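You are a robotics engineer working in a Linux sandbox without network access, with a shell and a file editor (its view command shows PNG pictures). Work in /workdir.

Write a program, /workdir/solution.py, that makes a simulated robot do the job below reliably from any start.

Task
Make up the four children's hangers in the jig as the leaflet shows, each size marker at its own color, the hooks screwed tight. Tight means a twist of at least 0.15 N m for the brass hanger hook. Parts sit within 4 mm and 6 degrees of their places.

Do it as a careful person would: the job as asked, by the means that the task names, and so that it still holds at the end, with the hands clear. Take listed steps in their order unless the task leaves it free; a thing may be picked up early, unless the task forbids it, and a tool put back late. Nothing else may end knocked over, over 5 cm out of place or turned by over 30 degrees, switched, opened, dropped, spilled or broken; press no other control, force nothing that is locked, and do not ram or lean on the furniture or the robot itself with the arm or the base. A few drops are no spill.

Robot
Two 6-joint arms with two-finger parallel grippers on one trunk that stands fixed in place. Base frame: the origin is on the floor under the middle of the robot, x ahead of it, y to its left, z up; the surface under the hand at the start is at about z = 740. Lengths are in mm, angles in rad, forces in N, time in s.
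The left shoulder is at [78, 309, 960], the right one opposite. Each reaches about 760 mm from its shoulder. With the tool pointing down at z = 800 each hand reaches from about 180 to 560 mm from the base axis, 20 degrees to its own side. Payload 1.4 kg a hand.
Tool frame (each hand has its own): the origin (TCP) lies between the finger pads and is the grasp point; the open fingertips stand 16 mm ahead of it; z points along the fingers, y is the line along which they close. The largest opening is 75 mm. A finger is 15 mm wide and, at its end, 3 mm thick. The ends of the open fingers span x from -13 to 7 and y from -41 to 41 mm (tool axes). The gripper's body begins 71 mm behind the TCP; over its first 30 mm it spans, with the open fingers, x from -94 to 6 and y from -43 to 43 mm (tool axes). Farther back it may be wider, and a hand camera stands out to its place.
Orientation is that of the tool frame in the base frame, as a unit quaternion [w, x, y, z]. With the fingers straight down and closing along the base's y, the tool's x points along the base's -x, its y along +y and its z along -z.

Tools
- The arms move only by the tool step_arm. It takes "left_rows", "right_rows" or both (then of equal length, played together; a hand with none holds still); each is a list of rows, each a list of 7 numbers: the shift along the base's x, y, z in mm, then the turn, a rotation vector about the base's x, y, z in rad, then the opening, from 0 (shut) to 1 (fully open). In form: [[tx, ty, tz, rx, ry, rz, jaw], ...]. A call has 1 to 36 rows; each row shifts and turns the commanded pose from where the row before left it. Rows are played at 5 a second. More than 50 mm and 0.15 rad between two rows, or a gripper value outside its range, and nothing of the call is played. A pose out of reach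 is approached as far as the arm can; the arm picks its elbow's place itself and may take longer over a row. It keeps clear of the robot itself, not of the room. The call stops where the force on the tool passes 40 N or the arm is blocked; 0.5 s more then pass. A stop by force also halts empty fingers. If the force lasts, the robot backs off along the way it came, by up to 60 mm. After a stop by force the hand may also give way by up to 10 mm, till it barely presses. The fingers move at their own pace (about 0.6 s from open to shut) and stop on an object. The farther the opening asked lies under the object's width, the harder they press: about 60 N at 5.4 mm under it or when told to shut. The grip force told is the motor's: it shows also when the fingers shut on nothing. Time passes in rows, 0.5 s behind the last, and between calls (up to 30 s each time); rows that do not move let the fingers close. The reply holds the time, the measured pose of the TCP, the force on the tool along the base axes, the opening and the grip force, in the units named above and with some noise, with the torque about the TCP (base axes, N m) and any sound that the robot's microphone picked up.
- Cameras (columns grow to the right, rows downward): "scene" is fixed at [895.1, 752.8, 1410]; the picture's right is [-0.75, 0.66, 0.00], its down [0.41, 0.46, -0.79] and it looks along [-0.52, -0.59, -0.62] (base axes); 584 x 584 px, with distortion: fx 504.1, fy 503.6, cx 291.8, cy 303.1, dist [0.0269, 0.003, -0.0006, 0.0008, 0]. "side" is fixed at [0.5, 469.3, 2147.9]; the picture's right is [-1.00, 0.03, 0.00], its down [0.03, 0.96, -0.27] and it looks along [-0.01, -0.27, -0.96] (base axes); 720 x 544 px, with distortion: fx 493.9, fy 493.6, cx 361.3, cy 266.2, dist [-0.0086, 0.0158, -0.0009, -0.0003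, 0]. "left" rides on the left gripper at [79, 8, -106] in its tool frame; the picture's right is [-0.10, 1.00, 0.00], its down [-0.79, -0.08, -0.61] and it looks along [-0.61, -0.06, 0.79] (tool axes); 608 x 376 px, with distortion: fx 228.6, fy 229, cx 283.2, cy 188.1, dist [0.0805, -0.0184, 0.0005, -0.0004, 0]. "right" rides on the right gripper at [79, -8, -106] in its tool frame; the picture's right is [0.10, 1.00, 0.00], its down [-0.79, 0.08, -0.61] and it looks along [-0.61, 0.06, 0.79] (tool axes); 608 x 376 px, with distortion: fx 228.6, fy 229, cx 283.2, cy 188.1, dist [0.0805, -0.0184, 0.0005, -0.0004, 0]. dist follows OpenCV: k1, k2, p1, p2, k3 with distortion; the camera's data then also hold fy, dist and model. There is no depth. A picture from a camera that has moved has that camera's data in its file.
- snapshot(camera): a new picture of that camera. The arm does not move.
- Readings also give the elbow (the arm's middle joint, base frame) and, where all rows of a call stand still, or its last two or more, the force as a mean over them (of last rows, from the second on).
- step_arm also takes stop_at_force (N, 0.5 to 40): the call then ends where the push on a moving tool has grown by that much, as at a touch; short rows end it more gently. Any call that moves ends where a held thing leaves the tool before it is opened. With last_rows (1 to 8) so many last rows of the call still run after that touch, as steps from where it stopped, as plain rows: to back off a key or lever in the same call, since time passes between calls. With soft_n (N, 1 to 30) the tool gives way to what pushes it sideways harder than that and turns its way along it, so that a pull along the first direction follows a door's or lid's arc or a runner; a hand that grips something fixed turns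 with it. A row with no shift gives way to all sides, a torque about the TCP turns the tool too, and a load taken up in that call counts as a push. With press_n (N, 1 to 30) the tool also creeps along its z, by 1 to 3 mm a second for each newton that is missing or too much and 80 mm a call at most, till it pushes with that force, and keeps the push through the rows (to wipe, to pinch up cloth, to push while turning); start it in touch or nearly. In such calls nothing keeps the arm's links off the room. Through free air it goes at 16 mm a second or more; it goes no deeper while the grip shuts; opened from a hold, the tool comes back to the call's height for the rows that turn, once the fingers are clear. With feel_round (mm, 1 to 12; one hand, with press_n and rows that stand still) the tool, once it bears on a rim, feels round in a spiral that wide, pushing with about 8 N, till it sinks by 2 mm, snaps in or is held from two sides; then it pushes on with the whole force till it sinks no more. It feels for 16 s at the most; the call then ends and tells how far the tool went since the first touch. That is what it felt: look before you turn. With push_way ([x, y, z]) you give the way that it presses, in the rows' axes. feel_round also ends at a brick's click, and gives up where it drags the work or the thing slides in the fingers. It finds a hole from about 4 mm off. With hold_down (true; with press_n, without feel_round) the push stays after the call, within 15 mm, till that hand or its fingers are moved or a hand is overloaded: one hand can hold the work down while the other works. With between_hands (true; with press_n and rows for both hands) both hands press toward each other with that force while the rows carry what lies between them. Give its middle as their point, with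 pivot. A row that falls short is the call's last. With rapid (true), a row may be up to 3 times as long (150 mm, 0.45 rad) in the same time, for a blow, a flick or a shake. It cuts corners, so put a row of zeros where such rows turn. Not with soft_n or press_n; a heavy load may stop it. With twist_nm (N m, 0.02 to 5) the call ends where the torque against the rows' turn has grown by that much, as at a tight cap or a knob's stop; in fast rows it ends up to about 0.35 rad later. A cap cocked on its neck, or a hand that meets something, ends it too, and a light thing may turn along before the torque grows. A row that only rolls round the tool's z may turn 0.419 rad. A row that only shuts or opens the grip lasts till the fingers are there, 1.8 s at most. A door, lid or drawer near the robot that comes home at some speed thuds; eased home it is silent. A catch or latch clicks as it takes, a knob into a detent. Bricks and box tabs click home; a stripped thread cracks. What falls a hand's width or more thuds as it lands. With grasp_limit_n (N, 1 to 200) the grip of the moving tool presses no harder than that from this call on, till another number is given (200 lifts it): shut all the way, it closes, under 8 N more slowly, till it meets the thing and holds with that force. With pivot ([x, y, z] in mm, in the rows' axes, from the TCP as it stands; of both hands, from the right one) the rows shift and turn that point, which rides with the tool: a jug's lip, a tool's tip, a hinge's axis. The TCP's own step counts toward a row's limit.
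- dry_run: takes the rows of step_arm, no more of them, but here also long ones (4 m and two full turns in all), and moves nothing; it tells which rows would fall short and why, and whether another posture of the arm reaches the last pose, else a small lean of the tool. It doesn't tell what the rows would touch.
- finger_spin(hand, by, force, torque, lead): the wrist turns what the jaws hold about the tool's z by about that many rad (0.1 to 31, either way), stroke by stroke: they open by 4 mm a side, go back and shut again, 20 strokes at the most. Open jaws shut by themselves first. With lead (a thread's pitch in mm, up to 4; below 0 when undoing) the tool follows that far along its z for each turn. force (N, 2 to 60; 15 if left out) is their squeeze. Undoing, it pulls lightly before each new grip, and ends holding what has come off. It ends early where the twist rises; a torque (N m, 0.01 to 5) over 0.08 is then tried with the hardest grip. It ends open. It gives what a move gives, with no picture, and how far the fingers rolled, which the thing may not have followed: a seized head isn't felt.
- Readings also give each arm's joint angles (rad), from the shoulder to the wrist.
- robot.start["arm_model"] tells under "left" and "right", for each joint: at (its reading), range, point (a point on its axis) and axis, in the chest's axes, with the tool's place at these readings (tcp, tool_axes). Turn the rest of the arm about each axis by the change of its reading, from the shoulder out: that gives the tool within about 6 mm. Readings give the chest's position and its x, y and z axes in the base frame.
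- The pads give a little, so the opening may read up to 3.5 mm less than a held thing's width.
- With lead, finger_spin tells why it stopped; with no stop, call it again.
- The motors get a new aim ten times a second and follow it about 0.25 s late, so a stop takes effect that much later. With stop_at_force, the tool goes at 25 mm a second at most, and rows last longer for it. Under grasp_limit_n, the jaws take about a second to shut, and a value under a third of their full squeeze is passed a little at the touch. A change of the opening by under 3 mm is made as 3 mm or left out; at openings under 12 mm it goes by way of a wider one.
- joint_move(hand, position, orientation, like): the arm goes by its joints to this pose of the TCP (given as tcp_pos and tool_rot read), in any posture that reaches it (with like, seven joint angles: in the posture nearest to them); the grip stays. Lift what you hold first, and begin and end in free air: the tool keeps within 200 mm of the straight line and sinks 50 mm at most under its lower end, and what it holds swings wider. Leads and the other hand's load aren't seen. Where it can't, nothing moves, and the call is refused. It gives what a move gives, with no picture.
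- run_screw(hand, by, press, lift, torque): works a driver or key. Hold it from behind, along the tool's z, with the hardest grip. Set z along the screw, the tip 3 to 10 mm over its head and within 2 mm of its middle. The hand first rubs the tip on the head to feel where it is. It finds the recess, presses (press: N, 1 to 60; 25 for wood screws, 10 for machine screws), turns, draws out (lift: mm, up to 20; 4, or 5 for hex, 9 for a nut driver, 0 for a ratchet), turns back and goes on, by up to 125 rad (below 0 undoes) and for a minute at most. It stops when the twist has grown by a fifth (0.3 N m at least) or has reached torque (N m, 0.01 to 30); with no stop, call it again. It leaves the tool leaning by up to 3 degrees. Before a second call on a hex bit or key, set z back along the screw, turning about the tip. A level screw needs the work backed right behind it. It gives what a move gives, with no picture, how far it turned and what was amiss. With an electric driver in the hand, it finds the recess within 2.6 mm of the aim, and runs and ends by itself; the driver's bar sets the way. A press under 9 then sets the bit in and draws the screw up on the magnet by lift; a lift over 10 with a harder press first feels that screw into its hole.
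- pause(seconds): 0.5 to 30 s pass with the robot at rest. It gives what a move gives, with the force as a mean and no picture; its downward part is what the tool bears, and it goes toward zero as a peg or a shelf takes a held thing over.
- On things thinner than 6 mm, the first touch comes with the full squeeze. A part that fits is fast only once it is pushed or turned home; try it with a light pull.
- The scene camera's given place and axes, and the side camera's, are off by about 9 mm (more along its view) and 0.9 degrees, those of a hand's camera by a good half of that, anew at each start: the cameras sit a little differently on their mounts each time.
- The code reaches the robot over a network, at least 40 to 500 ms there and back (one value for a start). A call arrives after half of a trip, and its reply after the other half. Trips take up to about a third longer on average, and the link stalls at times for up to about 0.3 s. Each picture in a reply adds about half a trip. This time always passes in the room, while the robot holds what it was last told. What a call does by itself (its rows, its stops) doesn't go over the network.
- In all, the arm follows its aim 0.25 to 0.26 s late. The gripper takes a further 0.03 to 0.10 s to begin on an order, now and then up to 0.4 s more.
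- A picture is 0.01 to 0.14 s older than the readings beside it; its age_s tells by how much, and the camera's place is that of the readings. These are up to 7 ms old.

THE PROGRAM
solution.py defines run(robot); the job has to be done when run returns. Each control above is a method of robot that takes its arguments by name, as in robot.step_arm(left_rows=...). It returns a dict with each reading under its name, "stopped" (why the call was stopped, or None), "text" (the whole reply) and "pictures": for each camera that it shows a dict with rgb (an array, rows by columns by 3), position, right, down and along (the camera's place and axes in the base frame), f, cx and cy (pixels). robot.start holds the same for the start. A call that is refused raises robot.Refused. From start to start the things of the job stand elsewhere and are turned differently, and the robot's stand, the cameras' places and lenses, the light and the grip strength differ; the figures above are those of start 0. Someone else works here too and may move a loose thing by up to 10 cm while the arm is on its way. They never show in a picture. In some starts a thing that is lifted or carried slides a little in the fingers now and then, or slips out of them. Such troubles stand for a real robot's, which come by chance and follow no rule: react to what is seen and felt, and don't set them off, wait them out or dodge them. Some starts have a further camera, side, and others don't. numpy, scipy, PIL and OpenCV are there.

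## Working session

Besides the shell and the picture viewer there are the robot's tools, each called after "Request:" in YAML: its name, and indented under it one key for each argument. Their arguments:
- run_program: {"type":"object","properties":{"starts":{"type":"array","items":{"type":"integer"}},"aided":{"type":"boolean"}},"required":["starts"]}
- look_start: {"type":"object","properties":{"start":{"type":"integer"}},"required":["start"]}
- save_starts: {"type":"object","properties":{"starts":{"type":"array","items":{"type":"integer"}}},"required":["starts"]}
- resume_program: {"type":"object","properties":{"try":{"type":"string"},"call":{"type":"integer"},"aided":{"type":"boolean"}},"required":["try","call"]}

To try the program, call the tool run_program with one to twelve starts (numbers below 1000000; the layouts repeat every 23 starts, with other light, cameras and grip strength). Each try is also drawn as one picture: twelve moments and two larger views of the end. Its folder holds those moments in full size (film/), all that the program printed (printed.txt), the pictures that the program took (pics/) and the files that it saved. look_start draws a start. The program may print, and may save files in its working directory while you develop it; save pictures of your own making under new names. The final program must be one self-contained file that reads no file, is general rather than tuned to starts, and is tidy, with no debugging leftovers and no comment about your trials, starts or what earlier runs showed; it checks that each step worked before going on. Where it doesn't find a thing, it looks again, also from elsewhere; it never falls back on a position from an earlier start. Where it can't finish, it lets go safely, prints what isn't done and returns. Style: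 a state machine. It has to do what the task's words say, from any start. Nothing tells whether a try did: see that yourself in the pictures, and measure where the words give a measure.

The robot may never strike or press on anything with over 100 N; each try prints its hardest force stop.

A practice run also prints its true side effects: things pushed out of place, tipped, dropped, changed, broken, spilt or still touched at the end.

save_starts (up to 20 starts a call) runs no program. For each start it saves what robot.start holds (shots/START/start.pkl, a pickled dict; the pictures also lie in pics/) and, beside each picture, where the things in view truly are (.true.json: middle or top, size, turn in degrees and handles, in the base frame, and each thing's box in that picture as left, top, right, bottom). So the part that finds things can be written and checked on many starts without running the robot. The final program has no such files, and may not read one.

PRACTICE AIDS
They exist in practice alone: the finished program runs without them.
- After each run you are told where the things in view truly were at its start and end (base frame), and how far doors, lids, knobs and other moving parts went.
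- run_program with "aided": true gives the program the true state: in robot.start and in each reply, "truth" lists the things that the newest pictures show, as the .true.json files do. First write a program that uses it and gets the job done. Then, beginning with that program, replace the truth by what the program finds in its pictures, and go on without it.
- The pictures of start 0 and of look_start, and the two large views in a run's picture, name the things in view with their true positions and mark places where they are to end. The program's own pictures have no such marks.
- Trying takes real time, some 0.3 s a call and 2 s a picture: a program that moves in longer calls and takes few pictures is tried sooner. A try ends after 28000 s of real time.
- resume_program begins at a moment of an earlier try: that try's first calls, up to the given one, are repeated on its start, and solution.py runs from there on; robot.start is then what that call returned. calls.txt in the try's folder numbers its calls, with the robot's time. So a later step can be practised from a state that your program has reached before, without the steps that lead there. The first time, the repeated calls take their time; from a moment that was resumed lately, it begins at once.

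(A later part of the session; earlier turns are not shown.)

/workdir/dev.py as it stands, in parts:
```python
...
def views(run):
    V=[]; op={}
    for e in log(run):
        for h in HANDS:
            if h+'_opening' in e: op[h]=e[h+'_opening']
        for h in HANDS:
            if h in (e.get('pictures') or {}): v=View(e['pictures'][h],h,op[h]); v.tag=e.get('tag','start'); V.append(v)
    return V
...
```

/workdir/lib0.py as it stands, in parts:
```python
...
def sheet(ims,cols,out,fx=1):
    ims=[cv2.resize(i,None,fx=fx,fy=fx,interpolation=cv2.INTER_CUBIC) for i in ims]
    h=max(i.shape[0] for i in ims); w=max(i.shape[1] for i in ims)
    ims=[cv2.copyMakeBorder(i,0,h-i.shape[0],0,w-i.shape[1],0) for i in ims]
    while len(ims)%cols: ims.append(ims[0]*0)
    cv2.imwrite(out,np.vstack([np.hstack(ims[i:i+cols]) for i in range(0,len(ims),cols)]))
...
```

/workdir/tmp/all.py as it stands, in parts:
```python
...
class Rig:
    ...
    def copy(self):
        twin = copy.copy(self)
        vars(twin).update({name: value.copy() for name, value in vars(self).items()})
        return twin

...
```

```bash
cd /workdir && cat exp/rec.py exp/state.py exp/e6.py exp/e7.py exp/e8.py exp/e9.py exp/e10.py; cat build.sh dev.py lib0.py mock.py replay.py
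```

```text
import pickle, time, traceback
class Rec:
    def __init__(s,robot): s.r=robot; s.start=robot.start; s.Refused=robot.Refused; s.log=[dict(robot.start,call='start',kw={})]; s.tag=''; s.base=0; s.truth=robot.start.get('truth')
    def __getattr__(s,name):
        def f(**kw):
            o=getattr(s.r,name)(**kw); s.log.append(dict(o,call=name,kw=kw,tag=s.tag)); s.last=o
            if 'truth' in o: s.truth=o['truth']
            return o
        return f
    def save(s,extra=None): pickle.dump(s.log,open('log.pkl','wb'))
np.set_printoptions(suppress=True,precision=2,linewidth=200)


def dump(w,robot,name):
    n=len(robot.log)-1+robot.base
    pickle.dump(dict(rig={k:q for k,q in vars(w.rig).items() if k!='shapes'},world={k:q for k,q in vars(w).items() if k not in('rig','arms','parts','unknown')},
      parts=[{k:q for k,q in vars(p).items() if k not in('shape','rig')} for p in w.parts],n=n,number=next(View.numbers),
      arms={h:dict({k:q for k,q in vars(a).items() if k not in('robot','world','rig','held')},held=w.parts.index(a.held) if a.held else None) for h,a in w.arms.items()}),open(f'state_{n}_{name}.pkl','wb'))
    print('CHECKPOINT',n,name,round(robot.log[-1].get('t',0) or 0))
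def restore(w,robot,f):
    s=pickle.load(open(f,'rb')); vars(w.rig).update(s['rig']); w.rig.shapes={n:SHAPES[n] for n in w.rig.fixtures}; vars(w).update(s['world']); w.unknown=[]
    for d in s['parts']:
        p=Part.__new__(Part); vars(p).update(d,shape=SHAPES[d['kind']],rig=w.rig); w.parts.append(p)
    for h,d in s['arms'].items():
        if h in w.arms: vars(w.arms[h]).update(d); w.arms[h].held=None if d['held'] is None else w.parts[d['held']]
    View.numbers=itertools.count(s['number']+1); robot.base=s['n']
def show(a,b): return difference(a,b)/[1,1,1,DEG,DEG,DEG]
def survey(robot,w,A):
    V=[]; O=[]
    for h in HANDS:
        a=A[h]; robot.tag='first'; O.append(View(robot.start['pictures'][h],h,a.opening))
        for y in {'left':(520,380,230),'right':(-200,-60,60)}[h]:
            a.travel(a.vantage(np.array([420,y,TABLE]),330,0))
            if a.jaw>1: O.append(a.look()); a.shut(20)
            V.append(a.look())
        robot.tag='tour'
        for y,yaw,pitch,roll in {'left':[(480,70,0,0),(480,30,20,20),(400,-20,-12,-15),(200,-70,5,-10),(60,-45,25,0),(200,-10,-12,18),(200,60,5,0),(300,0,30,0)],'right':[(120,75,10,0),(100,40,25,15),(-60,25,-12,-18),(-100,75,0,0),(-100,0,25,0),(-200,-20,-10,18),(-150,-70,5,0),(-80,-40,20,-15)]}[h]:
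            p=a.vantage(np.array([460,y,TABLE]),290,yaw*DEG,pitch*DEG,roll*DEG)
            if p is not None: a.travel(p); V.append(a.look())
        a.travel(PARK[h])
    for v in O: w.rig.learn(v,['fingers'])
    F={h:[v for v in V if v.hand==h][:3] for h in HANDS}
    print([find_fixture(w,'jig',F['left'],(0,400)),find_fixture(w,'rack',F['left'],(250,800)),find_fixture(w,'mat',F['right'],(-400,150))])
    for v in V: w.learn(v)
    for h in HANDS: w.white[h]=table_hue([v for v in V if v.hand==h])
    for v in V: w.rig.set_view(v,w.rig.values)
    print(read_patches(w,V),w.patches)
    for v in O: w.rig.learn(v,['fingers'])
    for v in V: w.learn(v)
    for v in V: w.rig.set_view(v,w.rig.values)
    for y in RACK_SLOTS: w.add('body','rack',w.fixture('rack')@pose((0,y,PLATE)))
    take_stock(w,[v for v in V if min(v.seen.values(),default=0)>.4]); w.unknown=[]
    for p in w.parts: print(p.kind,p.at.round(),round(tilt_of(p.pose)/DEG),round(p.grade,2),end=' | ')
    print()
    for a in A.values(): a.margin=0.06
PARK={h:pose((230,{'left':480,'right':-280}[h],1000),tool_axes(0)) for h in HANDS}
def fetch(arm,choose,grips,force):
    w=arm.world
    for _ in range(3):
        r=choose(); take_stock(w,look_round(arm,r.at)); r=choose(); print('fetch',r.kind,round(r.grade,2),r.at,round(tilt_of(r.pose)/DEG))
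        g=best_grip(arm,grips(r)); print('grip',round(g.cost,2),g.tool[:3,3],g.hold[:3,3])
        try: pick(arm,g,force); return r
        except Setback as e: print(e); arm.held=None; arm.jaws(g.opening); arm.push(EZ*30); take_stock(w,look_round(arm,r.at,260))
def over(L,b,yaw,dz,foot):
    hold=L.hold; ax=tool_axes(yaw); up=hold[:3,2]*-np.sign(hold[2,2]); ax=turn_between(ax@up,b.pose[:3,2])@ax
    return pose(apply(b.pose,(0,0,STUD_TOP+dz))-ax@(hold[:3,3]-up*foot),ax)
def hops(L,T,first=(0,0),depth=6):
    for dx,dy in [(0,0)]+[level(k*math.pi/3)[:2]*2 for k in range(6)]:
        P=shifted(T,(dx+first[0],dy+first[1],3)); L.line(P); L.settle(P,.4); p0=L.tool[:3,3]-T[:3,3]
        L.push(-EZ*(3+depth),3,rest=1); p1=L.tool[:3,3]-T[:3,3]; print(' hop from',p0,'to',p1,L.force)
        if p1[2]<-depth+2.2: return True
        L.push(EZ*(3+depth),5)
def run(robot):
    robot=Rec(robot); w=World(); A={h:Arm(robot,h,w) for h in HANDS}; L=A['left']
    try:
        survey(robot,w,A); dump(w,robot,'surveyed')
        for k,x in enumerate((-33,33)):
            robot.tag='pick'
            b=min([p for p in w.parts if p.kind=='body' and p.slot is None],key=lambda p:p.at[1])
            take_stock(w,look_round(L,b.at+EZ*10,230))
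            g=best_grip(L,body_grips(b)); print('grip',g.cost,g.tool[:3,3])
            pick(L,g,40,60); look_at_load(L)
            robot.tag='seat'
            T=max([w.fixture('jig')@pose((x,0,15),turn(EZ*f*math.pi/2))@inverse(L.hold) for f in(1,-1)],key=L.room)
            L.travel(shifted(T,EZ*45)); v=L.observe(); look_at_load(L,v)
            T=max([w.fixture('jig')@pose((x,0,15),turn(EZ*f*math.pi/2))@inverse(L.hold) for f in(1,-1)],key=L.room)
            L.line(shifted(T,EZ*30)); L.settle(shifted(T,EZ*30))
            for d in (10,8,4,4,4,3,3,3):
                L.push(-EZ*d,4,rest=2); print('cmd',(L.aim[:3,3]-T[:3,3]),'is',L.tool[:3,3]-T[:3,3],L.force)
                if L.tool[2,3]-L.aim[2,3]>4: break
            L.observe(); let_go(L,'jig'); b.slot=k+1
            robot.tag='seated'; V=[L.observe()]+look_round(L,b.at+EZ*20,180,(-70,-30,30,70))
            f,q=fit(*b.solid,V,ANY_POSE,w.solids([b])); b.put(f); print('body in jig',q,show(pose((x,0,15),turn(EZ*np.sign(b.local[1,0])*math.pi/2)),b.local))
            dump(w,robot,'body')
    except Exception: traceback.print_exc()
    finally: robot.save()
def run(robot):
    robot=Rec(robot); w=World(); A={h:Arm(robot,h,w) for h in HANDS}; L=A['left']
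    try:
        restore(w,robot,'/workdir/runs/011_start18/state_132_body.pkl')
        B=[p for p in w.parts if p.slot]; b=B[1]
        V=look_round(L,b.at+EZ*20,180,(-60,0,50))
        for p in B:
            f,q=fit(*p.solid,V,ANY_POSE,w.solids([p]),(12,8,6,4,3,2,2)); p.put(f); print(q,p.local[:3,3])
        robot.tag='pick'; r=fetch(L,lambda:min([p for p in w.parts if p.kind=='ring'],key=lambda p:-p.at[1]),disc_grips,25); look_at_load(L)
        def target(dz):
            hold=L.hold; ax=tool_axes(10*DEG); ax=turn_between(ax@hold[:3,2],b.pose[:3,2])@ax
            return pose(apply(b.pose,(0,0,STUD_TOP+4.5+dz))-ax@hold[:3,3],ax)
        robot.tag='over'; L.travel(target(35)); v=L.observe(); look_at_load(L,v)
        f,q=fit(*b.solid,[v],SAME_LEVEL,w.solids([b]),(4,3,2,2)); print('body',q,show(b.pose,f))
        dump(w,robot,'ringover')
        for dx,dy in [(0,0),(1,0),(-1,0),(0,1),(0,-1),(2,0),(-2,0),(0,2),(0,-2)]:
            T=shifted(target(4),(dx,dy,0)); L.line(T); L.settle(T,.3); p0=L.tool[:3,3]-target(0)[:3,3]
            L.push(-EZ*12,3,rest=2); print((dx,dy),'from',p0,'to',L.tool[:3,3]-target(0)[:3,3],L.force); 
            if dx==dy==0: L.look()
            L.push(EZ*14,5,rest=1)
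        look_at_load(L)
    except Exception: traceback.print_exc()
    finally: robot.save()
def run(robot):
    robot=Rec(robot); w=World(); A={h:Arm(robot,h,w) for h in HANDS}; L=A['left']
    try:
        restore(w,robot,'/workdir/runs/013_start18/state_167_ringover.pkl')
        B=[p for p in w.parts if p.slot]; b=B[1]; r=L.held
        robot.tag='ring'; T=over(L,b,10*DEG,0,4.5); hops(L,T,(1.5,.7))
        L.push(-EZ*26,5,rest=1); print('down',L.tool[:3,3]-T[:3,3],L.force); let_go(L,'jig',10,50); r.slot=b.slot
        robot.tag='ringon'; V=look_round(L,b.at+EZ*25,170,(-60,0,50))
        f,q=fit(*b.solid,V,ANY_POSE,w.solids([b,r]),(8,6,4,3,2,2)); b.put(f); print(q,b.local[:3,3])
        f,q=fit(r.shape,b.pose@pose(EZ*66.5),V,ANY_POSE,w.solids([r]),(6,4,3,2,2)); r.put(f); print('ring',q,apply(inverse(b.pose),r.at))
        robot.tag='pick'; m=fetch(L,lambda:[p for p in w.parts if p.kind=='blue'][0],disc_grips,25); look_at_load(L)
        robot.tag='over'; L.travel(over(L,b,10*DEG,30,8)); look_at_load(L)
        T=over(L,b,10*DEG,0,8); hops(L,T)
        L.push(-EZ*17,5,rest=1); print('down',L.tool[:3,3]-T[:3,3],L.force); let_go(L,'jig',10,50); m.slot=b.slot
        robot.tag='markeron'; V=look_round(L,b.at+EZ*35,170,(-60,0,50))
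        f,q=fit(*b.solid,V,ANY_POSE,w.solids([b,r,m]),(8,6,4,3,2,2)); b.put(f); print(q,b.local[:3,3])
        f,q=fit(m.shape,b.pose@pose(EZ*79),V,ANY_POSE,w.solids([m]),(6,4,3,2,2)); m.put(f); print('marker',q,apply(inverse(b.pose),m.at))
        robot.tag='pick'; h=fetch(L,lambda:max([p for p in w.parts if p.kind=='hook'],key=lambda p:p.at[1]),lambda p:loop_grips(p,(0,5,10,15)),50); look_at_load(L)
        robot.tag='over'; L.travel(over(L,b,0,15,0)); look_at_load(L)
        dump(w,robot,'hookover')
        T=over(L,b,0,0,0); hops(L,T); L.look()
    except Exception: traceback.print_exc()
    finally: robot.save()
def run(robot):
    robot=Rec(robot); w=World(); A={h:Arm(robot,h,w) for h in HANDS}; L=A['left']
    def rep(tag): 
        o=robot.last; print(tag,(L.tool[:3,3]-top),round(heading(-L.tool[:3,0])/DEG),L.force,L.moment,L.opening,o['stopped'] or '',o['text'][-90:] if 'sound' in o['text'].lower() or 'hear' in o['text'].lower() else '')
    def spin(angle,centre,dz=0,**kw):
        n=math.ceil(abs(angle)/.14); c=L.command; centre=centre+c[:3,3]-L.aim[:3,3]
        return L.send([shifted(turned_about(c,centre,turn(EZ*angle*(k+1)/n)),EZ*dz*(k+1)/n) for k in range(n)],**kw)
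    try:
        restore(w,robot,'/workdir/runs/014_start18/state_230_hookover.pkl')
        b=[p for p in w.parts if p.slot and p.kind=='body'][1]; top=apply(b.pose,(0,0,STUD_TOP)); h=L.held
        P=over(L,b,90*DEG,15,0); L.travel(P); look_at_load(L)
        P=over(L,b,90*DEG,3,0); L.line(P); L.settle(P,.4); rep('above')
        L.push(-EZ*8,3,rest=1); rep('pressed')
        for k in range(3): spin(-60*DEG,top,-.2); rep('turn')
        h.put(L.tool@L.hold,'jig'); h.slot=b.slot; L.held=None; L.jaws(56); L.push(EZ*2.5)
        for stroke in range(18):
            v=L.observe(); f,q=fit(*h.solid,[v],np.array([.5,.5,3,.01,.01,.2]),w.solids([h]),(5,3,2,2)); h.put(f); print('hook',round(q,2),h.pose[:3,3]-top,round(heading(f[:3,0])/DEG))
            yaw=90*DEG+wrap(heading(f[:3,0])-90*DEG,math.pi); G=pad_at(apply(f,loop_point(math.pi/2)),tool_axes(yaw),14)
            spin(170*DEG,top); L.line(G); L.settle(G); L.shut(50); L.push(-EZ*1.5); rep('gripped')
            stop=spin(-math.pi,top,-.6,twist_nm=.25); rep('stroke')
            h.put(turned_about(f,top,turn(EZ*wrap(heading(-L.tool[:3,0])-yaw-1,2*math.pi)+EZ)))
            if stop: break
            L.jaws(56); L.push(EZ*1.5)
        dump(w,robot,'tight')
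        for k in range(8):
            spin(-2*DEG,top); L.push(EZ*0,rest=2); rep('more')
            if abs(L.moment[2])>.6: break
        L.jaws(56); L.push(EZ*0,rest=3); rep('open')
    except Exception: traceback.print_exc()
    finally: robot.save()
def run(robot):
    robot=Rec(robot); w=World(); A={h:Arm(robot,h,w) for h in HANDS}; L=A['left']
    def spin(angle,centre,dz=0,**kw):
        n=math.ceil(abs(angle)/.14); c=L.command; centre=centre+c[:3,3]-L.aim[:3,3]
        return L.send([shifted(turned_about(c,centre,turn(EZ*angle*(k+1)/n)),EZ*dz*(k+1)/n) for k in range(n)],**kw)
    def tr(n,near): 
        t=min([t for t in robot.truth if n in t['name']],key=lambda t:norm(np.array(t['centre'])-near)); return t
    def foot():
        t=tr('hook',top+EZ*40); return t['centre'],t['tilt']
    try:
        restore(w,robot,'/workdir/runs/014_start18/state_230_hookover.pkl')
        b=[p for p in w.parts if p.slot and p.kind=='body'][1]; top=apply(b.pose,(0,0,STUD_TOP)); h=L.held
        for series in ([(0,4,0),(0,3.2,0),(0,2.5,0),(0,1.8,0),(0,1,0)],[(-4,0,0),(-3.2,0,0),(-2.5,0,0),(-1.8,0,0),(-1,0,0)],[(0,0,14),(0,0,10),(0,0,7),(0,0,4)]):
          look_at_load(L)
          for dx,dy,tilt in series:
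            P=shifted(turned_about(over(L,b,0,3,0),top+EZ*3,turn(-EY*tilt*DEG)),(dx,dy,0)); L.line(P); L.settle(P,.4); p0=apply(L.tool@L.hold,(0,0,0))-top
            L.push(-EZ*7,3,rest=1); p1=apply(L.tool@L.hold,(0,0,0))-top; F=L.force; L.look(); f1=foot(); bb=tr('body',top)['centre']
            L.push(EZ*11,4,rest=1); L.look(); z=tr('body',top)['centre'][2]; print((dx,dy,tilt),p0,p1,F,f1,bb,'body z',z)
            if z>805:
                L.push(-EZ*6,4); 
                for k in range(3):
                    spin(35*DEG,top,.2); L.push(EZ*7,4,rest=1); L.look(); z=tr('body',top)['centre'][2]; print('   undo',k,z,L.moment)
                    if z<805: break
                    L.push(-EZ*7,4)
                if z>805: return
                L.push(EZ*4); L.line(over(L,b,0,8,0)); break
    except Exception: traceback.print_exc()
    finally: robot.save()
#!/bin/bash
# usage: build.sh [extra files...]  -> solution.py
cd /workdir && cat src/*.py "$@" > solution.py && python3 -m py_compile solution.py
import sys,os,time; sys.path[:0]=['/workdir']
from lib0 import *
exec(compile(''.join(open(f).read() for f in sorted(glob.glob('/workdir/src/*.py'))),'/workdir/tmp/all.py','exec'))
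open('/workdir/tmp/all.py','w').write(''.join(open(f).read() for f in sorted(glob.glob('/workdir/src/*.py'))))
np.set_printoptions(suppress=True,precision=2,linewidth=200)
def draw(p,px,fx=2,g=.8,col=(0,0,255)):
    im=cv2.resize((255*(p.rgb[:,:,::-1]/255.)**g).astype(np.uint8),None,fx=fx,fy=fx,interpolation=cv2.INTER_CUBIC)
    for u in px: cv2.circle(im,tuple(np.round(((u+.5)*fx-.5)*16).astype(int)),12,col,-1,shift=4)
    return im
def log(run): return pickle.load(open(f'/workdir/runs/{run}/log.pkl','rb'))
def views(run):
    V=[]; op={}
    for e in log(run):
        for h in HANDS:
            if h+'_opening' in e: op[h]=e[h+'_opening']
        for h in HANDS:
            if h in (e.get('pictures') or {}): v=View(e['pictures'][h],h,op[h]); v.tag=e.get('tag','start'); V.append(v)
    return V
def calib(run,loud=False):
    V=views(run); w=World(); r=w.rig
    for v in V:
        if v.opening>70: r.learn(v,['fingers'])
    F={h:[v for v in V if v.hand==h and v.tag=='first' and v.opening<70] for h in HANDS}
    ok=[find_fixture(w,'jig',F['left'],(0,400)),find_fixture(w,'rack',F['left'],(250,800)),find_fixture(w,'mat',F['right'],(-400,150))]
    O=[v for v in V if v.opening>70]; V=[v for v in V if v.opening<70]
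    for h in HANDS: w.white[h]=table_hue([v for v in V if v.hand==h])
    for v in V:
        if v.tag=='tour': w.learn(v)
    for v in V: r.set_view(v,r.values)
    ok.append(read_patches(w,V)); ok.append(w.patches)
    for v in V: w.learn(v)
    for v in O: r.learn(v,['fingers'])
    for v in V: r.set_view(v,r.values)
    if loud:
        print(ok,' '.join(v.hand[0]+':'+','.join(f'{k[0]}{int(q*100)}' for k,q in v.seen.items()) for v in V))
        for h in HANDS: print(h,r.values[r.index[h]]/np.r_[[DEG]*11,1,1,1,[DEG]*3],np.std([v.give for v in V if v.hand==h],0)/DEG)
        print({k:r.values[i]/[1,1,DEG] for k,i in r.fixtures.items()})
    return w,V

def cached(run):
    f=f'/workdir/tmp/cal_{run}.pkl'
    if os.path.exists(f):
        st,gives=pickle.load(open(f,'rb')); w=World(); V=[v for v in views(run) if v.opening<70]
        vars(w.rig).update(st['rig']); w.rig.shapes={n:SHAPES[n] for n in w.rig.fixtures}; w.white=st['white']; w.patches=st['patches']
        for v,(g,seen) in zip(V,gives): v.give=g; v.seen=seen; w.rig.set_view(v,w.rig.values); v.mask_gripper(3)
        return w,V
    w,V=calib(run); pickle.dump((dict(rig={k:q for k,q in vars(w.rig).items() if k!='shapes'},white=w.white,patches=w.patches),[(v.give,v.seen) for v in V]),open(f,'wb')); return w,V
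def state(run,name):
    import types
    w=World(); G=dict(globals()); exec(open('/workdir/exp/state.py').read(),G); G['restore'](w,types.SimpleNamespace(),glob.glob(f'/workdir/runs/{run}/state_{name}*')[0]); return w
def overlay(v,solids,screens=(),fx=2): return draw(v,np.vstack([np.zeros((0,2))]+[v.project(v.visible(*s,screens).at) for s in solids]),fx)
import pickle, cv2, numpy as np, json, glob
def load(s): return pickle.load(open(f'/workdir/shots/{s}/start.pkl','rb'))
def truth(s):
    th={}
    for f in glob.glob(f'/workdir/shots/{s}/pics/*.true.json'):
        for t in json.load(open(f))['things']:
            th[(t['name'],tuple(t['centre']))]=t
    return [th[k] for k in sorted(th)]
def proj(p,P):
    P=np.asarray(P,float)
    d=P-np.array(p['position'])
    z=d@np.array(p['along']); x=d@np.array(p['right'])/z; y=d@np.array(p['down'])/z
    k1,k2,p1,p2,k3=p['dist']; r2=x*x+y*y
    k=1+k1*r2+k2*r2*r2+k3*r2**3
    xd=x*k+2*p1*x*y+p2*(r2+2*x*x); yd=y*k+p1*(r2+2*y*y)+2*p2*x*y
    return np.stack([p['f']*xd+p['cx'],p['fy']*yd+p['cy']],-1)
def top(p,z=748,x0=250,x1=850,y0=-450,y1=750,s=1.0):
    xs=np.arange(x1,x0,-1/s); ys=np.arange(y1,y0,-1/s)
    X,Y=np.meshgrid(xs,ys,indexing='ij')
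    uv=proj(p,np.stack([X,Y,np.full_like(X,z)],-1)).astype(np.float32)
    return cv2.remap(p['rgb'],uv[...,0],uv[...,1],cv2.INTER_CUBIC)[:,:,::-1].copy()
def sheet(ims,cols,out,fx=1):
    ims=[cv2.resize(i,None,fx=fx,fy=fx,interpolation=cv2.INTER_CUBIC) for i in ims]
    h=max(i.shape[0] for i in ims); w=max(i.shape[1] for i in ims)
    ims=[cv2.copyMakeBorder(i,0,h-i.shape[0],0,w-i.shape[1],0) for i in ims]
    while len(ims)%cols: ims.append(ims[0]*0)
    cv2.imwrite(out,np.vstack([np.hstack(ims[i:i+cols]) for i in range(0,len(ims),cols)]))
def pics(run):
    L=pickle.load(open(f'/workdir/runs/{run}/log.pkl','rb'))
    return [(c,p,e) for e in L for c,p in e['pictures'].items()]
import sys,os; sys.path.insert(0,'/workdir')
from lib0 import *
G={}; exec(compile(open('/workdir/solution.py').read(),'/workdir/solution.py','exec'),G); globals().update({k:v for k,v in G.items() if k!='__name__'})
class Mock:
    class Refused(Exception): pass
    def __init__(s,n):
        s.start=load(n); s.T={}; s.op={h:75. for h in HANDS}; s.calls=0; s.rows=0
        for h in HANDS: w,x,y,z=s.start[h+'_tool_rot']; s.T[h]=pose(s.start[h+'_tcp_pos'],Rotation.from_quat([x,y,z,w]).as_matrix())
    def reply(s):
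        o=dict(stopped=None,text='',t=0)
        for h in HANDS:
            x,y,z,w=Rotation.from_matrix(s.T[h][:3,:3]).as_quat(); o.update({h+'_tcp_pos':list(s.T[h][:3,3]),h+'_tool_rot':[w,x,y,z],h+'_ft_force':[0,0,0],h+'_moment':[0,0,0],h+'_opening':s.op[h]})
        return o
    def step_arm(s,**kw):
        s.calls+=1
        for h in HANDS:
            rows=kw.get(h+'_rows',[]); assert len(rows)<=36; s.rows+=len(rows)
            for r in rows:
                assert norm(r[:3])<=50 and norm(r[3:6])<=.15; s.T[h]=pose(s.T[h][:3,3]+r[:3],turn(r[3:6])@s.T[h][:3,:3]); s.op[h]=r[6]*75
                if joint_room(backward(h,s.T[h]))<0: print('UNREACHABLE',h,s.T[h][:3,3])
        return s.reply()
    def snapshot(s,camera):
        p=dict(s.start['pictures'][camera]); C=s.T[camera]@MOUNT[camera]; p.update(position=C[:3,3],right=C[:3,0],down=C[:3,1],along=C[:3,2])
        print('snap',camera,s.T[camera][:3,3].round(),backward(camera,s.T[camera])/DEG); return dict(pictures={camera:p})
if __name__=='__main__':
    os.chdir('/tmp'); m=Mock(int(sys.argv[1])); G['run'](m); print(m.calls,m.rows)
# replay a recorded try under the built solution.py, then go on with the kinematic mock (pictures stale)
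import sys,os; sys.path.insert(0,'/workdir')
from mock import *
class Replay(Mock):
    def __init__(s,run):
        s.L=pickle.load(open(f'/workdir/runs/{run}/log.pkl','rb')); s.start=s.L[0]; s.i=0; s.T={}; s.op={}; s.calls=s.rows=0; s.take(s.start)
    def take(s,e):
        for h in HANDS:
            if h+'_tool_rot' in e: w,x,y,z=e[h+'_tool_rot']; s.T[h]=pose(e[h+'_tcp_pos'],Rotation.from_quat([x,y,z,w]).as_matrix()); s.op[h]=e[h+'_opening']
        return e
    def nxt(s,name,kw):
        if s.i is not None and s.i+1<len(s.L) and s.L[s.i+1]['call']==name: s.i+=1; return s.take(s.L[s.i])
        if s.i is not None: print('== replay ends at',s.i); s.i=None
    def step_arm(s,**kw): return s.nxt('step_arm',kw) or Mock.step_arm(s,**kw)
    def snapshot(s,**kw): return s.nxt('snapshot',kw) or Mock.snapshot(s,**kw)
    def __getattr__(s,name): return lambda **kw: s.nxt(name,kw) or s.reply()
if __name__=='__main__':
    os.chdir('/tmp'); G['run'](Replay(sys.argv[1]))
```

```bash
cd /workdir && cat tmp/layouts.txt | head -150
```

```text
== start 0 ['scene', 'left', 'right', 'side']
   blue size marker [380.0, -73.0, 748.0] 124.0 0 [740.0, 756.0] 
   brass hanger hook [556.0, -176.0, 753.0] -174.0 95 [743.0, 763.0] 
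   brass hanger hook [575.0, -41.0, 788.0] 7.0 0 [748.0, 828.0] 
   brass hanger hook [583.0, -106.0, 788.0] 7.0 0 [748.0, 828.0] 
   cedar ring [442.0, -68.0, 752.0] 45.0 0 [748.0, 757.0] 
   cedar ring [484.0, -132.0, 752.0] -72.0 0 [748.0, 757.0] 
   cedar ring [523.0, -62.0, 752.0] -166.0 0 [748.0, 757.0] 
   cedar ring [603.0, -285.0, 749.0] -7.0 16 [739.0, 759.0] 
   green size marker [548.0, -274.0, 756.0] 159.0 0 [748.0, 764.0] 
   hanger body [519.0, 485.0, 795.0] 1.0 0 [748.0, 842.0] 
   hanger body [520.0, 445.0, 795.0] 1.0 0 [748.0, 842.0] 
   hanger body [521.0, 365.0, 795.0] 1.0 0 [748.0, 842.0] 
   hanger body [521.0, 405.0, 795.0] 1.0 0 [748.0, 842.0] 
   hanger jig [508.0, 170.0, 771.0] -90.0 0 [740.0, 802.0] [280.0, 140.0, 62.0]
   pink size marker [499.0, -183.0, 756.0] -113.0 0 [748.0, 764.0] 
   yellow size marker [520.0, 7.0, 750.0] -175.0 90 [736.0, 763.0] 
== start 1 ['scene', 'left', 'right', 'side']
   blue size marker [506.0, -141.0, 756.0] 16.0 0 [748.0, 764.0] 
   brass hanger hook [544.0, -205.0, 753.0] 91.0 95 [743.0, 763.0] 
   brass hanger hook [630.0, -58.0, 749.0] -69.0 87 [740.0, 758.0] 
   brass hanger hook [759.0, -62.0, 745.0] 70.0 95 [735.0, 755.0] 
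   cedar ring [384.0, -185.0, 750.0] -158.0 18 [738.0, 761.0] 
   cedar ring [390.0, -18.0, 752.0] 176.0 25 [740.0, 764.0] 
   cedar ring [518.0, -59.0, 752.0] 42.0 0 [748.0, 757.0] 
   cedar ring [547.0, -282.0, 752.0] -24.0 27 [737.0, 766.0] 
   green size marker [505.0, -230.0, 756.0] 99.0 0 [748.0, 764.0] 
   hanger body [470.0, 513.0, 795.0] 8.0 0 [748.0, 842.0] 
   hanger body [476.0, 474.0, 795.0] 8.0 0 [748.0, 842.0] 
   hanger body [482.0, 434.0, 795.0] 8.0 0 [748.0, 842.0] 
   hanger body [488.0, 394.0, 795.0] 8.0 0 [748.0, 842.0] 
   hanger jig [485.0, 210.0, 771.0] -12.0 0 [740.0, 802.0] [280.0, 140.0, 62.0]
   pink size marker [491.0, -189.0, 756.0] -36.0 0 [748.0, 764.0] 
   yellow size marker [510.0, 0.0, 752.0] -166.0 31 [738.0, 766.0] 
== start 2 ['scene', 'left', 'right', 'side']
   blue size marker [395.0, -160.0, 756.0] 44.0 0 [748.0, 764.0] 
   brass hanger hook [518.0, -228.0, 788.0] 0.0 0 [748.0, 828.0] 
   brass hanger hook [557.0, -55.0, 750.0] 152.0 102 [734.0, 766.0] 
   brass hanger hook [572.0, -140.0, 745.0] 168.0 95 [735.0, 755.0] 
   cedar ring [329.0, -194.0, 749.0] -99.0 15 [739.0, 758.0] 
   cedar ring [344.0, -81.0, 752.0] 164.0 0 [748.0, 757.0] 
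   cedar ring [485.0, -270.0, 752.0] -78.0 0 [748.0, 757.0] 
   cedar ring [499.0, -46.0, 749.0] 36.0 15 [738.0, 760.0] 
   green size marker [423.0, -267.0, 756.0] 64.0 0 [748.0, 764.0] 
   hanger body [421.0, 342.0, 795.0] -3.0 0 [748.0, 842.0] 
   hanger body [423.0, 382.0, 795.0] -3.0 0 [748.0, 842.0] 
   hanger body [426.0, 422.0, 795.0] -3.0 0 [748.0, 842.0] 
   hanger body [428.0, 462.0, 795.0] -3.0 0 [748.0, 842.0] 
   hanger jig [462.0, 193.0, 771.0] -9.0 0 [740.0, 802.0] [280.0, 140.0, 62.0]
   pink size marker [485.0, -191.0, 756.0] 101.0 0 [748.0, 764.0] 
   yellow size marker [475.0, -114.0, 756.0] 124.0 0 [748.0, 764.0] 
== start 3 ['scene', 'left', 'right', 'side']
   blue size marker [525.0, -39.0, 756.0] 99.0 0 [748.0, 764.0] 
   brass hanger hook [587.0, -48.0, 752.0] 54.0 97 [739.0, 766.0] 
   brass hanger hook [591.0, 12.0, 751.0] 145.0 101 [732.0, 769.0] 
   brass hanger hook [607.0, -132.0, 750.0] 101.0 102 [734.0, 766.0] 
   cedar ring [381.0, -129.0, 749.0] -149.0 16 [738.0, 760.0] 
   cedar ring [387.0, -221.0, 751.0] -111.0 21 [738.0, 763.0] 
   cedar ring [476.0, -126.0, 752.0] 34.0 0 [748.0, 757.0] 
   cedar ring [544.0, -243.0, 749.0] 180.0 16 [740.0, 758.0] 
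   green size marker [466.0, -215.0, 756.0] -146.0 0 [748.0, 764.0] 
   hanger body [473.0, 467.0, 795.0] -1.0 0 [748.0, 842.0] 
   hanger body [473.0, 507.0, 795.0] -1.0 0 [748.0, 842.0] 
   hanger body [474.0, 547.0, 795.0] -1.0 0 [748.0, 842.0] 
   hanger body [475.0, 587.0, 795.0] -1.0 0 [748.0, 842.0] 
   hanger jig [479.0, 205.0, 771.0] -92.0 0 [740.0, 802.0] [280.0, 140.0, 62.0]
   pink size marker [529.0, -180.0, 756.0] -38.0 0 [748.0, 764.0] 
   yellow size marker [449.0, 8.0, 756.0] -102.0 0 [748.0, 764.0] 
== start 4 ['scene', 'left', 'right', 'side']
   blue size marker [457.0, -131.0, 756.0] -44.0 0 [748.0, 764.0] 
   brass hanger hook [588.0, -220.0, 753.0] -99.0 95 [743.0, 763.0] 
   brass hanger hook [617.0, -155.0, 751.0] 38.0 100 [732.0, 769.0] 
   brass hanger hook [638.0, -46.0, 748.0] -139.0 88 [733.0, 763.0] 
   cedar ring [401.0, -127.0, 750.0] -59.0 19 [738.0, 762.0] 
   cedar ring [442.0, -249.0, 752.0] 88.0 0 [748.0, 757.0] 
   cedar ring [468.0, -24.0, 752.0] 57.0 0 [748.0, 757.0] 
   cedar ring [559.0, -166.0, 752.0] 13.0 0 [748.0, 757.0] 
   green size marker [499.0, -280.0, 756.0] 150.0 0 [748.0, 764.0] 
   hanger body [518.0, 403.0, 795.0] -1.0 0 [748.0, 842.0] 
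   hanger body [519.0, 443.0, 795.0] -1.0 0 [748.0, 842.0] 
   hanger body [520.0, 483.0, 795.0] -1.0 0 [748.0, 842.0] 
   hanger body [520.0, 523.0, 795.0] -1.0 0 [748.0, 842.0] 
   hanger jig [549.0, 104.0, 771.0] 4.0 0 [740.0, 802.0] [280.0, 140.0, 62.0]
   pink size marker [423.0, -179.0, 756.0] 23.0 0 [748.0, 764.0] 
   yellow size marker [517.0, -53.0, 756.0] -92.0 0 [748.0, 764.0] 
== start 5 ['scene', 'left', 'right', 'side']
   blue size marker [423.0, -169.0, 756.0] 17.0 0 [748.0, 764.0] 
   brass hanger hook [518.0, -228.0, 788.0] 0.0 0 [748.0, 828.0] 
   brass hanger hook [555.0, -158.0, 750.0] -117.0 86 [739.0, 760.0] 
   brass hanger hook [574.0, -48.0, 745.0] 14.0 95 [735.0, 755.0] 
   cedar ring [329.0, -61.0, 749.0] 16.0 15 [739.0, 759.0] 
   cedar ring [331.0, -213.0, 749.0] -91.0 17 [740.0, 758.0] 
   cedar ring [340.0, -135.0, 752.0] -133.0 25 [737.0, 766.0] 
   cedar ring [357.0, -332.0, 752.0] -11.0 27 [739.0, 765.0] 
   green size marker [446.0, -268.0, 756.0] 72.0 0 [748.0, 764.0] 
   hanger body [476.0, 360.0, 795.0] -6.0 0 [748.0, 842.0] 
   hanger body [480.0, 399.0, 795.0] -6.0 0 [748.0, 842.0] 
   hanger body [484.0, 439.0, 795.0] -6.0 0 [748.0, 842.0] 
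   hanger body [488.0, 479.0, 795.0] -6.0 0 [748.0, 842.0] 
   hanger jig [417.0, 151.0, 771.0] 149.0 0 [740.0, 802.0] [280.0, 140.0, 62.0]
   pink size marker [387.0, -222.0, 756.0] 158.0 0 [748.0, 764.0] 
   yellow size marker [423.0, -75.0, 756.0] -174.0 0 [748.0, 764.0] 
== start 6 ['scene', 'left', 'right', 'side']
   blue size marker [505.0, -31.0, 756.0] 137.0 0 [748.0, 764.0] 
   brass hanger hook [547.0, -128.0, 753.0] -58.0 95 [743.0, 763.0] 
   brass hanger hook [617.0, 56.0, 745.0] -150.0 95 [735.0, 755.0] 
   brass hanger hook [677.0, -36.0, 745.0] 176.0 95 [735.0, 755.0] 
   cedar ring [379.0, -145.0, 749.0] 100.0 15 [739.0, 758.0] 
   cedar ring [387.0, -33.0, 751.0] -155.0 21 [738.0, 763.0] 
   cedar ring [428.0, 44.0, 751.0] 30.0 23 [737.0, 765.0] 
   cedar ring [450.0, -117.0, 752.0] 57.0 0 [748.0, 757.0] 
   green size marker [496.0, -174.0, 756.0] 32.0 0 [748.0, 764.0] 
   hanger body [529.0, 552.0, 795.0] 10.0 0 [748.0, 842.0] 
   hanger body [537.0, 513.0, 795.0] 10.0 0 [748.0, 842.0] 
   hanger body [544.0, 474.0, 795.0] 10.0 0 [748.0, 842.0] 
   hanger body [551.0, 434.0, 795.0] 10.0 0 [748.0, 842.0] 
   hanger jig [508.0, 220.0, 771.0] -90.0 0 [740.0, 802.0] [280.0, 140.0, 62.0]
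   pink size marker [498.0, -128.0, 756.0] -90.0 0 [748.0, 764.0] 
   yellow size marker [524.0, 39.0, 756.0] 35.0 0 [748.0, 764.0] 
== start 7 ['scene', 'left', 'right', 'side']
   blue size marker [472.0, -17.0, 756.0] 169.0 0 [748.0, 764.0] 
   brass hanger hook [571.0, -95.0, 753.0] -175.0 95 [743.0, 763.0] 
   brass hanger hook [581.0, -24.0, 752.0] 89.0 96 [741.0, 764.0] 
   brass hanger hook [740.0, -17.0, 745.0] -154.0 95 [735.0, 755.0] 
   cedar ring [379.0, -33.0, 749.0] -174.0 15 [740.0, 758.0] 
   cedar ring [389.0, -144.0, 751.0] 102.0 23 [739.0, 764.0] 
   cedar ring [428.0, 63.0, 752.0] -31.0 0 [748.0, 757.0] 
   cedar ring [461.0, -69.0, 752.0] 12.0 0 [748.0, 757.0] 
   green size marker [498.0, -144.0, 756.0] -90.0 0 [748.0, 764.0] 
   hanger body [506.0, 504.0, 795.0] -7.0 0 [748.0, 842.0] 
   hanger body [511.0, 543.0, 795.0] -7.0 0 [748.0, 842.0] 
   hanger body [516.0, 583.0, 795.0] -7.0 0 [748.0, 842.0] 
   hanger body [520.0, 623.0, 795.0] -7.0 0 [748.0, 842.0] 
   hanger jig [536.0, 284.0, 771.0] -122.0 0 [740.0, 802.0] [280.0, 140.0, 62.0]
   pink size marker [517.0, -92.0, 756.0] 44.0 0 [748.0, 764.0] 
   yellow size marker [506.0, 77.0, 756.0] 7.0 0 [748.0, 764.0] 
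== start 8 ['scene', 'left', 'right', 'side']
   blue size marker [434.0, -64.0, 756.0] -81.0 0 [748.0, 764.0] 
   brass hanger hook [481.0, -101.0, 753.0] 98.0 95 [743.0, 763.0] 
   brass hanger hook [520.0, -33.0, 750.0] -63.0 90 [743.0, 757.0] 
   brass hanger hook [627.0, 19.0, 745.0] 172.0 95 [735.0, 755.0] 
   cedar ring [336.0, -26.0, 752.0] 25.0 0 [748.0, 757.0] 
   cedar ring [358.0, -129.0, 752.0] -177.0 0 [748.0, 757.0] 
   cedar ring [366.0, -74.0, 752.0] 99.0 0 [748.0, 757.0] 
   cedar ring [395.0, -234.0, 752.0] 40.0 0 [748.0, 757.0] 
   green size marker [479.0, -248.0, 750.0] 16.0 90 [736.0, 763.0] 
   hanger body [502.0, 524.0, 795.0] 5.0 0 [748.0, 842.0] 
   hanger body [506.0, 484.0, 795.0] 5.0 0 [748.0, 842.0] 
   hanger body [509.0, 444.0, 795.0] 5.0 0 [748.0, 842.0] 
   hanger body [513.0, 404.0, 795.0] 5.0 0 [748.0, 842.0] 
```

View /workdir/start0/pics/000_scene.png

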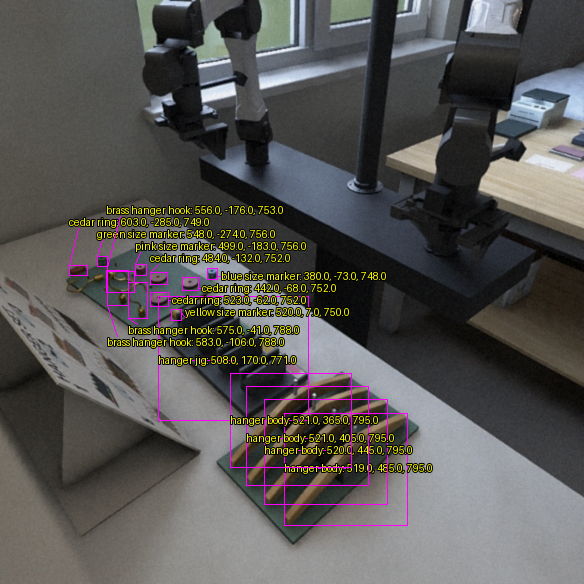

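```bash
cd /workdir; sed -n 151,400p tmp/layouts.txt | grep -E "==|hook|jig|marker.* (9[0-9]|8[0-9]|[1-7][0-9]) \[" | cut -c1-75; ls runs tmp | head -120
```

```text
   hanger jig [419.0, 209.0, 771.0] 10.0 0 [740.0, 802.0] [280.0, 140.0, 62
   yellow size marker [415.0, 55.0, 750.0] -176.0 90 [736.0, 763.0] 
== start 9 ['scene', 'left', 'right', 'side']
   brass hanger hook [518.0, -178.0, 788.0] 0.0 0 [748.0, 828.0] 
   brass hanger hook [579.0, -158.0, 748.0] 138.0 100 [734.0, 762.0] 
   brass hanger hook [680.0, -114.0, 745.0] -116.0 95 [735.0, 755.0] 
   hanger jig [437.0, 138.0, 771.0] 13.0 0 [740.0, 802.0] [280.0, 140.0, 62
== start 10 ['scene', 'left', 'right', 'side']
   brass hanger hook [503.0, -134.0, 753.0] 123.0 95 [743.0, 763.0] 
   brass hanger hook [594.0, 62.0, 745.0] 168.0 95 [735.0, 755.0] 
   brass hanger hook [689.0, -48.0, 745.0] -106.0 95 [735.0, 755.0] 
   hanger jig [411.0, 248.0, 771.0] 161.0 0 [740.0, 802.0] [280.0, 140.0, 6
== start 11 ['scene', 'left', 'right', 'side']
   blue size marker [383.0, -143.0, 752.0] 29.0 29 [738.0, 765.0] 
   brass hanger hook [556.0, -246.0, 753.0] -14.0 95 [743.0, 763.0] 
   brass hanger hook [568.0, -162.0, 788.0] 0.0 0 [748.0, 828.0] 
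   brass hanger hook [595.0, -119.0, 752.0] 150.0 98 [733.0, 771.0] 
   hanger jig [505.0, 204.0, 771.0] 180.0 0 [740.0, 802.0] [280.0, 140.0, 6
== start 12 ['scene', 'left', 'right', 'side']
   brass hanger hook [518.0, -78.0, 788.0] 0.0 0 [748.0, 828.0] 
   brass hanger hook [585.0, 30.0, 749.0] -69.0 88 [740.0, 758.0] 
   brass hanger hook [606.0, 90.0, 745.0] 23.0 95 [735.0, 755.0] 
   hanger jig [404.0, 251.0, 771.0] 168.0 0 [740.0, 802.0] [280.0, 140.0, 6
== start 13 ['scene', 'left', 'right', 'side']
   brass hanger hook [518.0, -78.0, 788.0] 0.0 0 [748.0, 828.0] 
   brass hanger hook [569.0, -38.0, 750.0] 140.0 102 [734.0, 765.0] 
   brass hanger hook [574.0, 64.0, 748.0] -145.0 89 [734.0, 762.0] 
   hanger jig [409.0, 217.0, 771.0] 12.0 0 [740.0, 802.0] [280.0, 140.0, 62
== start 14 ['scene', 'left', 'right', 'side']
   brass hanger hook [518.0, -78.0, 788.0] 0.0 0 [748.0, 828.0] 
   brass hanger hook [537.0, -33.0, 753.0] -140.0 95 [743.0, 763.0] 
   brass hanger hook [572.0, 117.0, 745.0] 82.0 95 [735.0, 755.0] 
   hanger jig [458.0, 270.0, 771.0] -90.0 0 [740.0, 802.0] [280.0, 140.0, 6
== start 15 ['scene', 'left', 'right', 'side']
   brass hanger hook [561.0, -127.0, 749.0] -157.0 87 [738.0, 760.0] 
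   brass hanger hook [572.0, -62.0, 749.0] -141.0 88 [739.0, 759.0] 
   brass hanger hook [633.0, -10.0, 745.0] 177.0 95 [735.0, 755.0] 
   hanger jig [502.0, 230.0, 771.0] -31.0 0 [740.0, 802.0] [280.0, 140.0, 6
== start 16 ['scene', 'left', 'right', 'side']
   brass hanger hook [575.0, -249.0, 750.0] -137.0 90 [743.0, 757.0] 
   brass hanger hook [592.0, -195.0, 753.0] 179.0 95 [743.0, 763.0] 
   brass hanger hook [613.0, -128.0, 750.0] 103.0 102 [733.0, 767.0] 
   hanger jig [451.0, 169.0, 771.0] -5.0 0 [740.0, 802.0] [280.0, 140.0, 62
== start 17 ['scene', 'left', 'right', 'side']
   brass hanger hook [473.0, -126.0, 788.0] -1.0 0 [748.0, 828.0] 
   brass hanger hook [500.0, -83.0, 750.0] -41.0 90 [743.0, 757.0] 
   brass hanger hook [500.0, 10.0, 751.0] 172.0 99 [732.0, 770.0] 
   hanger jig [431.0, 217.0, 771.0] -144.0 0 [740.0, 802.0] [280.0, 140.0, 
== start 18 ['scene', 'left', 'right', 'side']
   brass hanger hook [472.0, 56.0, 788.0] 4.0 0 [748.0, 828.0] 
   brass hanger hook [477.0, -9.0, 788.0] 4.0 0 [748.0, 828.0] 
   brass hanger hook [482.0, -75.0, 788.0] 4.0 0 [748.0, 828.0] 
   green size marker [469.0, -197.0, 750.0] -175.0 90 [736.0, 763.0] 
   hanger jig [453.0, 272.0, 771.0] 95.0 0 [740.0, 802.0] [280.0, 140.0, 62
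   yellow size marker [285.0, 68.0, 752.0] 11.0 27 [740.0, 764.0] 
== start 19 ['scene', 'left', 'right', 'side']
   brass hanger hook [518.0, -128.0, 788.0] 0.0 0 [748.0, 828.0] 
   brass hanger hook [556.0, -63.0, 749.0] -56.0 87 [740.0, 758.0] 
   brass hanger hook [592.0, -9.0, 745.0] -153.0 95 [735.0, 755.0] 
   green size marker [472.0, -239.0, 752.0] 34.0 29 [738.0, 766.0] 
   hanger jig [449.0, 236.0, 771.0] 139.0 0 [740.0, 802.0] [280.0, 140.0, 6
== start 20 ['scene', 'left', 'right', 'side']
   brass hanger hook [502.0, -119.0, 753.0] 82.0 95 [743.0, 763.0] 
   brass hanger hook [551.0, 32.0, 750.0] 51.0 90 [743.0, 757.0] 
   brass hanger hook [586.0, -42.0, 745.0] 19.0 95 [735.0, 755.0] 
   hanger jig [437.0, 157.0, 771.0] 177.0 0 [740.0, 802.0] [280.0, 140.0, 6
== start 21 ['scene', 'left', 'right', 'side']
   brass hanger hook [493.0, -117.0, 752.0] 36.0 97 [737.0, 767.0] 
   brass hanger hook [505.0, 8.0, 750.0] -116.0 86 [739.0, 760.0] 
   brass hanger hook [516.0, 96.0, 745.0] 85.0 95 [735.0, 755.0] 
   hanger jig [340.0, 250.0, 771.0] 179.0 0 [740.0, 802.0] [280.0, 140.0, 6
== start 22 ['scene', 'left', 'right', 'side']
   brass hanger hook [499.0, -43.0, 753.0] -9.0 95 [743.0, 763.0] 
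   brass hanger hook [521.0, 80.0, 753.0] -114.0 95 [739.0, 767.0] 
   brass hanger hook [572.0, 66.0, 749.0] 135.0 102 [734.0, 765.0] 
   hanger jig [426.0, 206.0, 771.0] -177.0 0 [740.0, 802.0] [280.0, 140.0, 
   yellow size marker [445.0, 101.0, 752.0] -55.0 27 [738.0, 765.0] 
runs:
003_start18
004_start0
005_start10
005_start13
005_start2
006_start18
006_start6
006_start8
007_start18
007_start2
008_start0
008_start1
008_start11
008_start16
008_start3
008_start4
008_start7
008_start9
009_start0
009_start1
009_start16
009_start7
010_start18
011_start18
012_start18
013_start18
014_start18
015_start18
016_start18
017_start18

tmp:
P.pkl
a.png
all.py
b.png
cal.pkl
cal_009_start0.pkl
cal_009_start1.pkl
cal_009_start16.pkl
cal_009_start7.pkl
f0.py
f1.py
j1.py
j2.py
j3.py
j4.py
k.py
k2.py
layouts.txt
m0.png
m0.py
m1.png
m1.py
m2.png
m2.py
m3.png
models.py
o1
ov.pkl
ov.py
poses.pkl
st.pkl
t1.py
t2.py
t3.py
t4.py
t5.py
t6.py
t7.py
v1.py
v2.py
v3.py
```

```bash
cd /workdir && export OMP_NUM_THREADS=1 && cat > tmp/u1.py <<'E'
import sys; sys.path.insert(0,'/workdir')
from dev import *
V=views('014_start18'); print([(i,v.tag) for i,v in enumerate(V)])
ims=[v.rgb[:,:,::-1].copy() for v in V if v.tag in('pick','over','markeron')][:9]
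sheet(ims,3,'tmp/a.png',1)
E
python3 tmp/u1.py
```

```text
[(0, 'start'), (1, 'ringon'), (2, 'ringon'), (3, 'ringon'), (4, 'pick'), (5, 'pick'), (6, 'pick'), (7, 'pick'), (8, 'over'), (9, 'markeron'), (10, 'markeron'), (11, 'markeron'), (12, 'pick'), (13, 'pick'), (14, 'pick'), (15, 'pick'), (16, 'over'), (17, 'over')]
```

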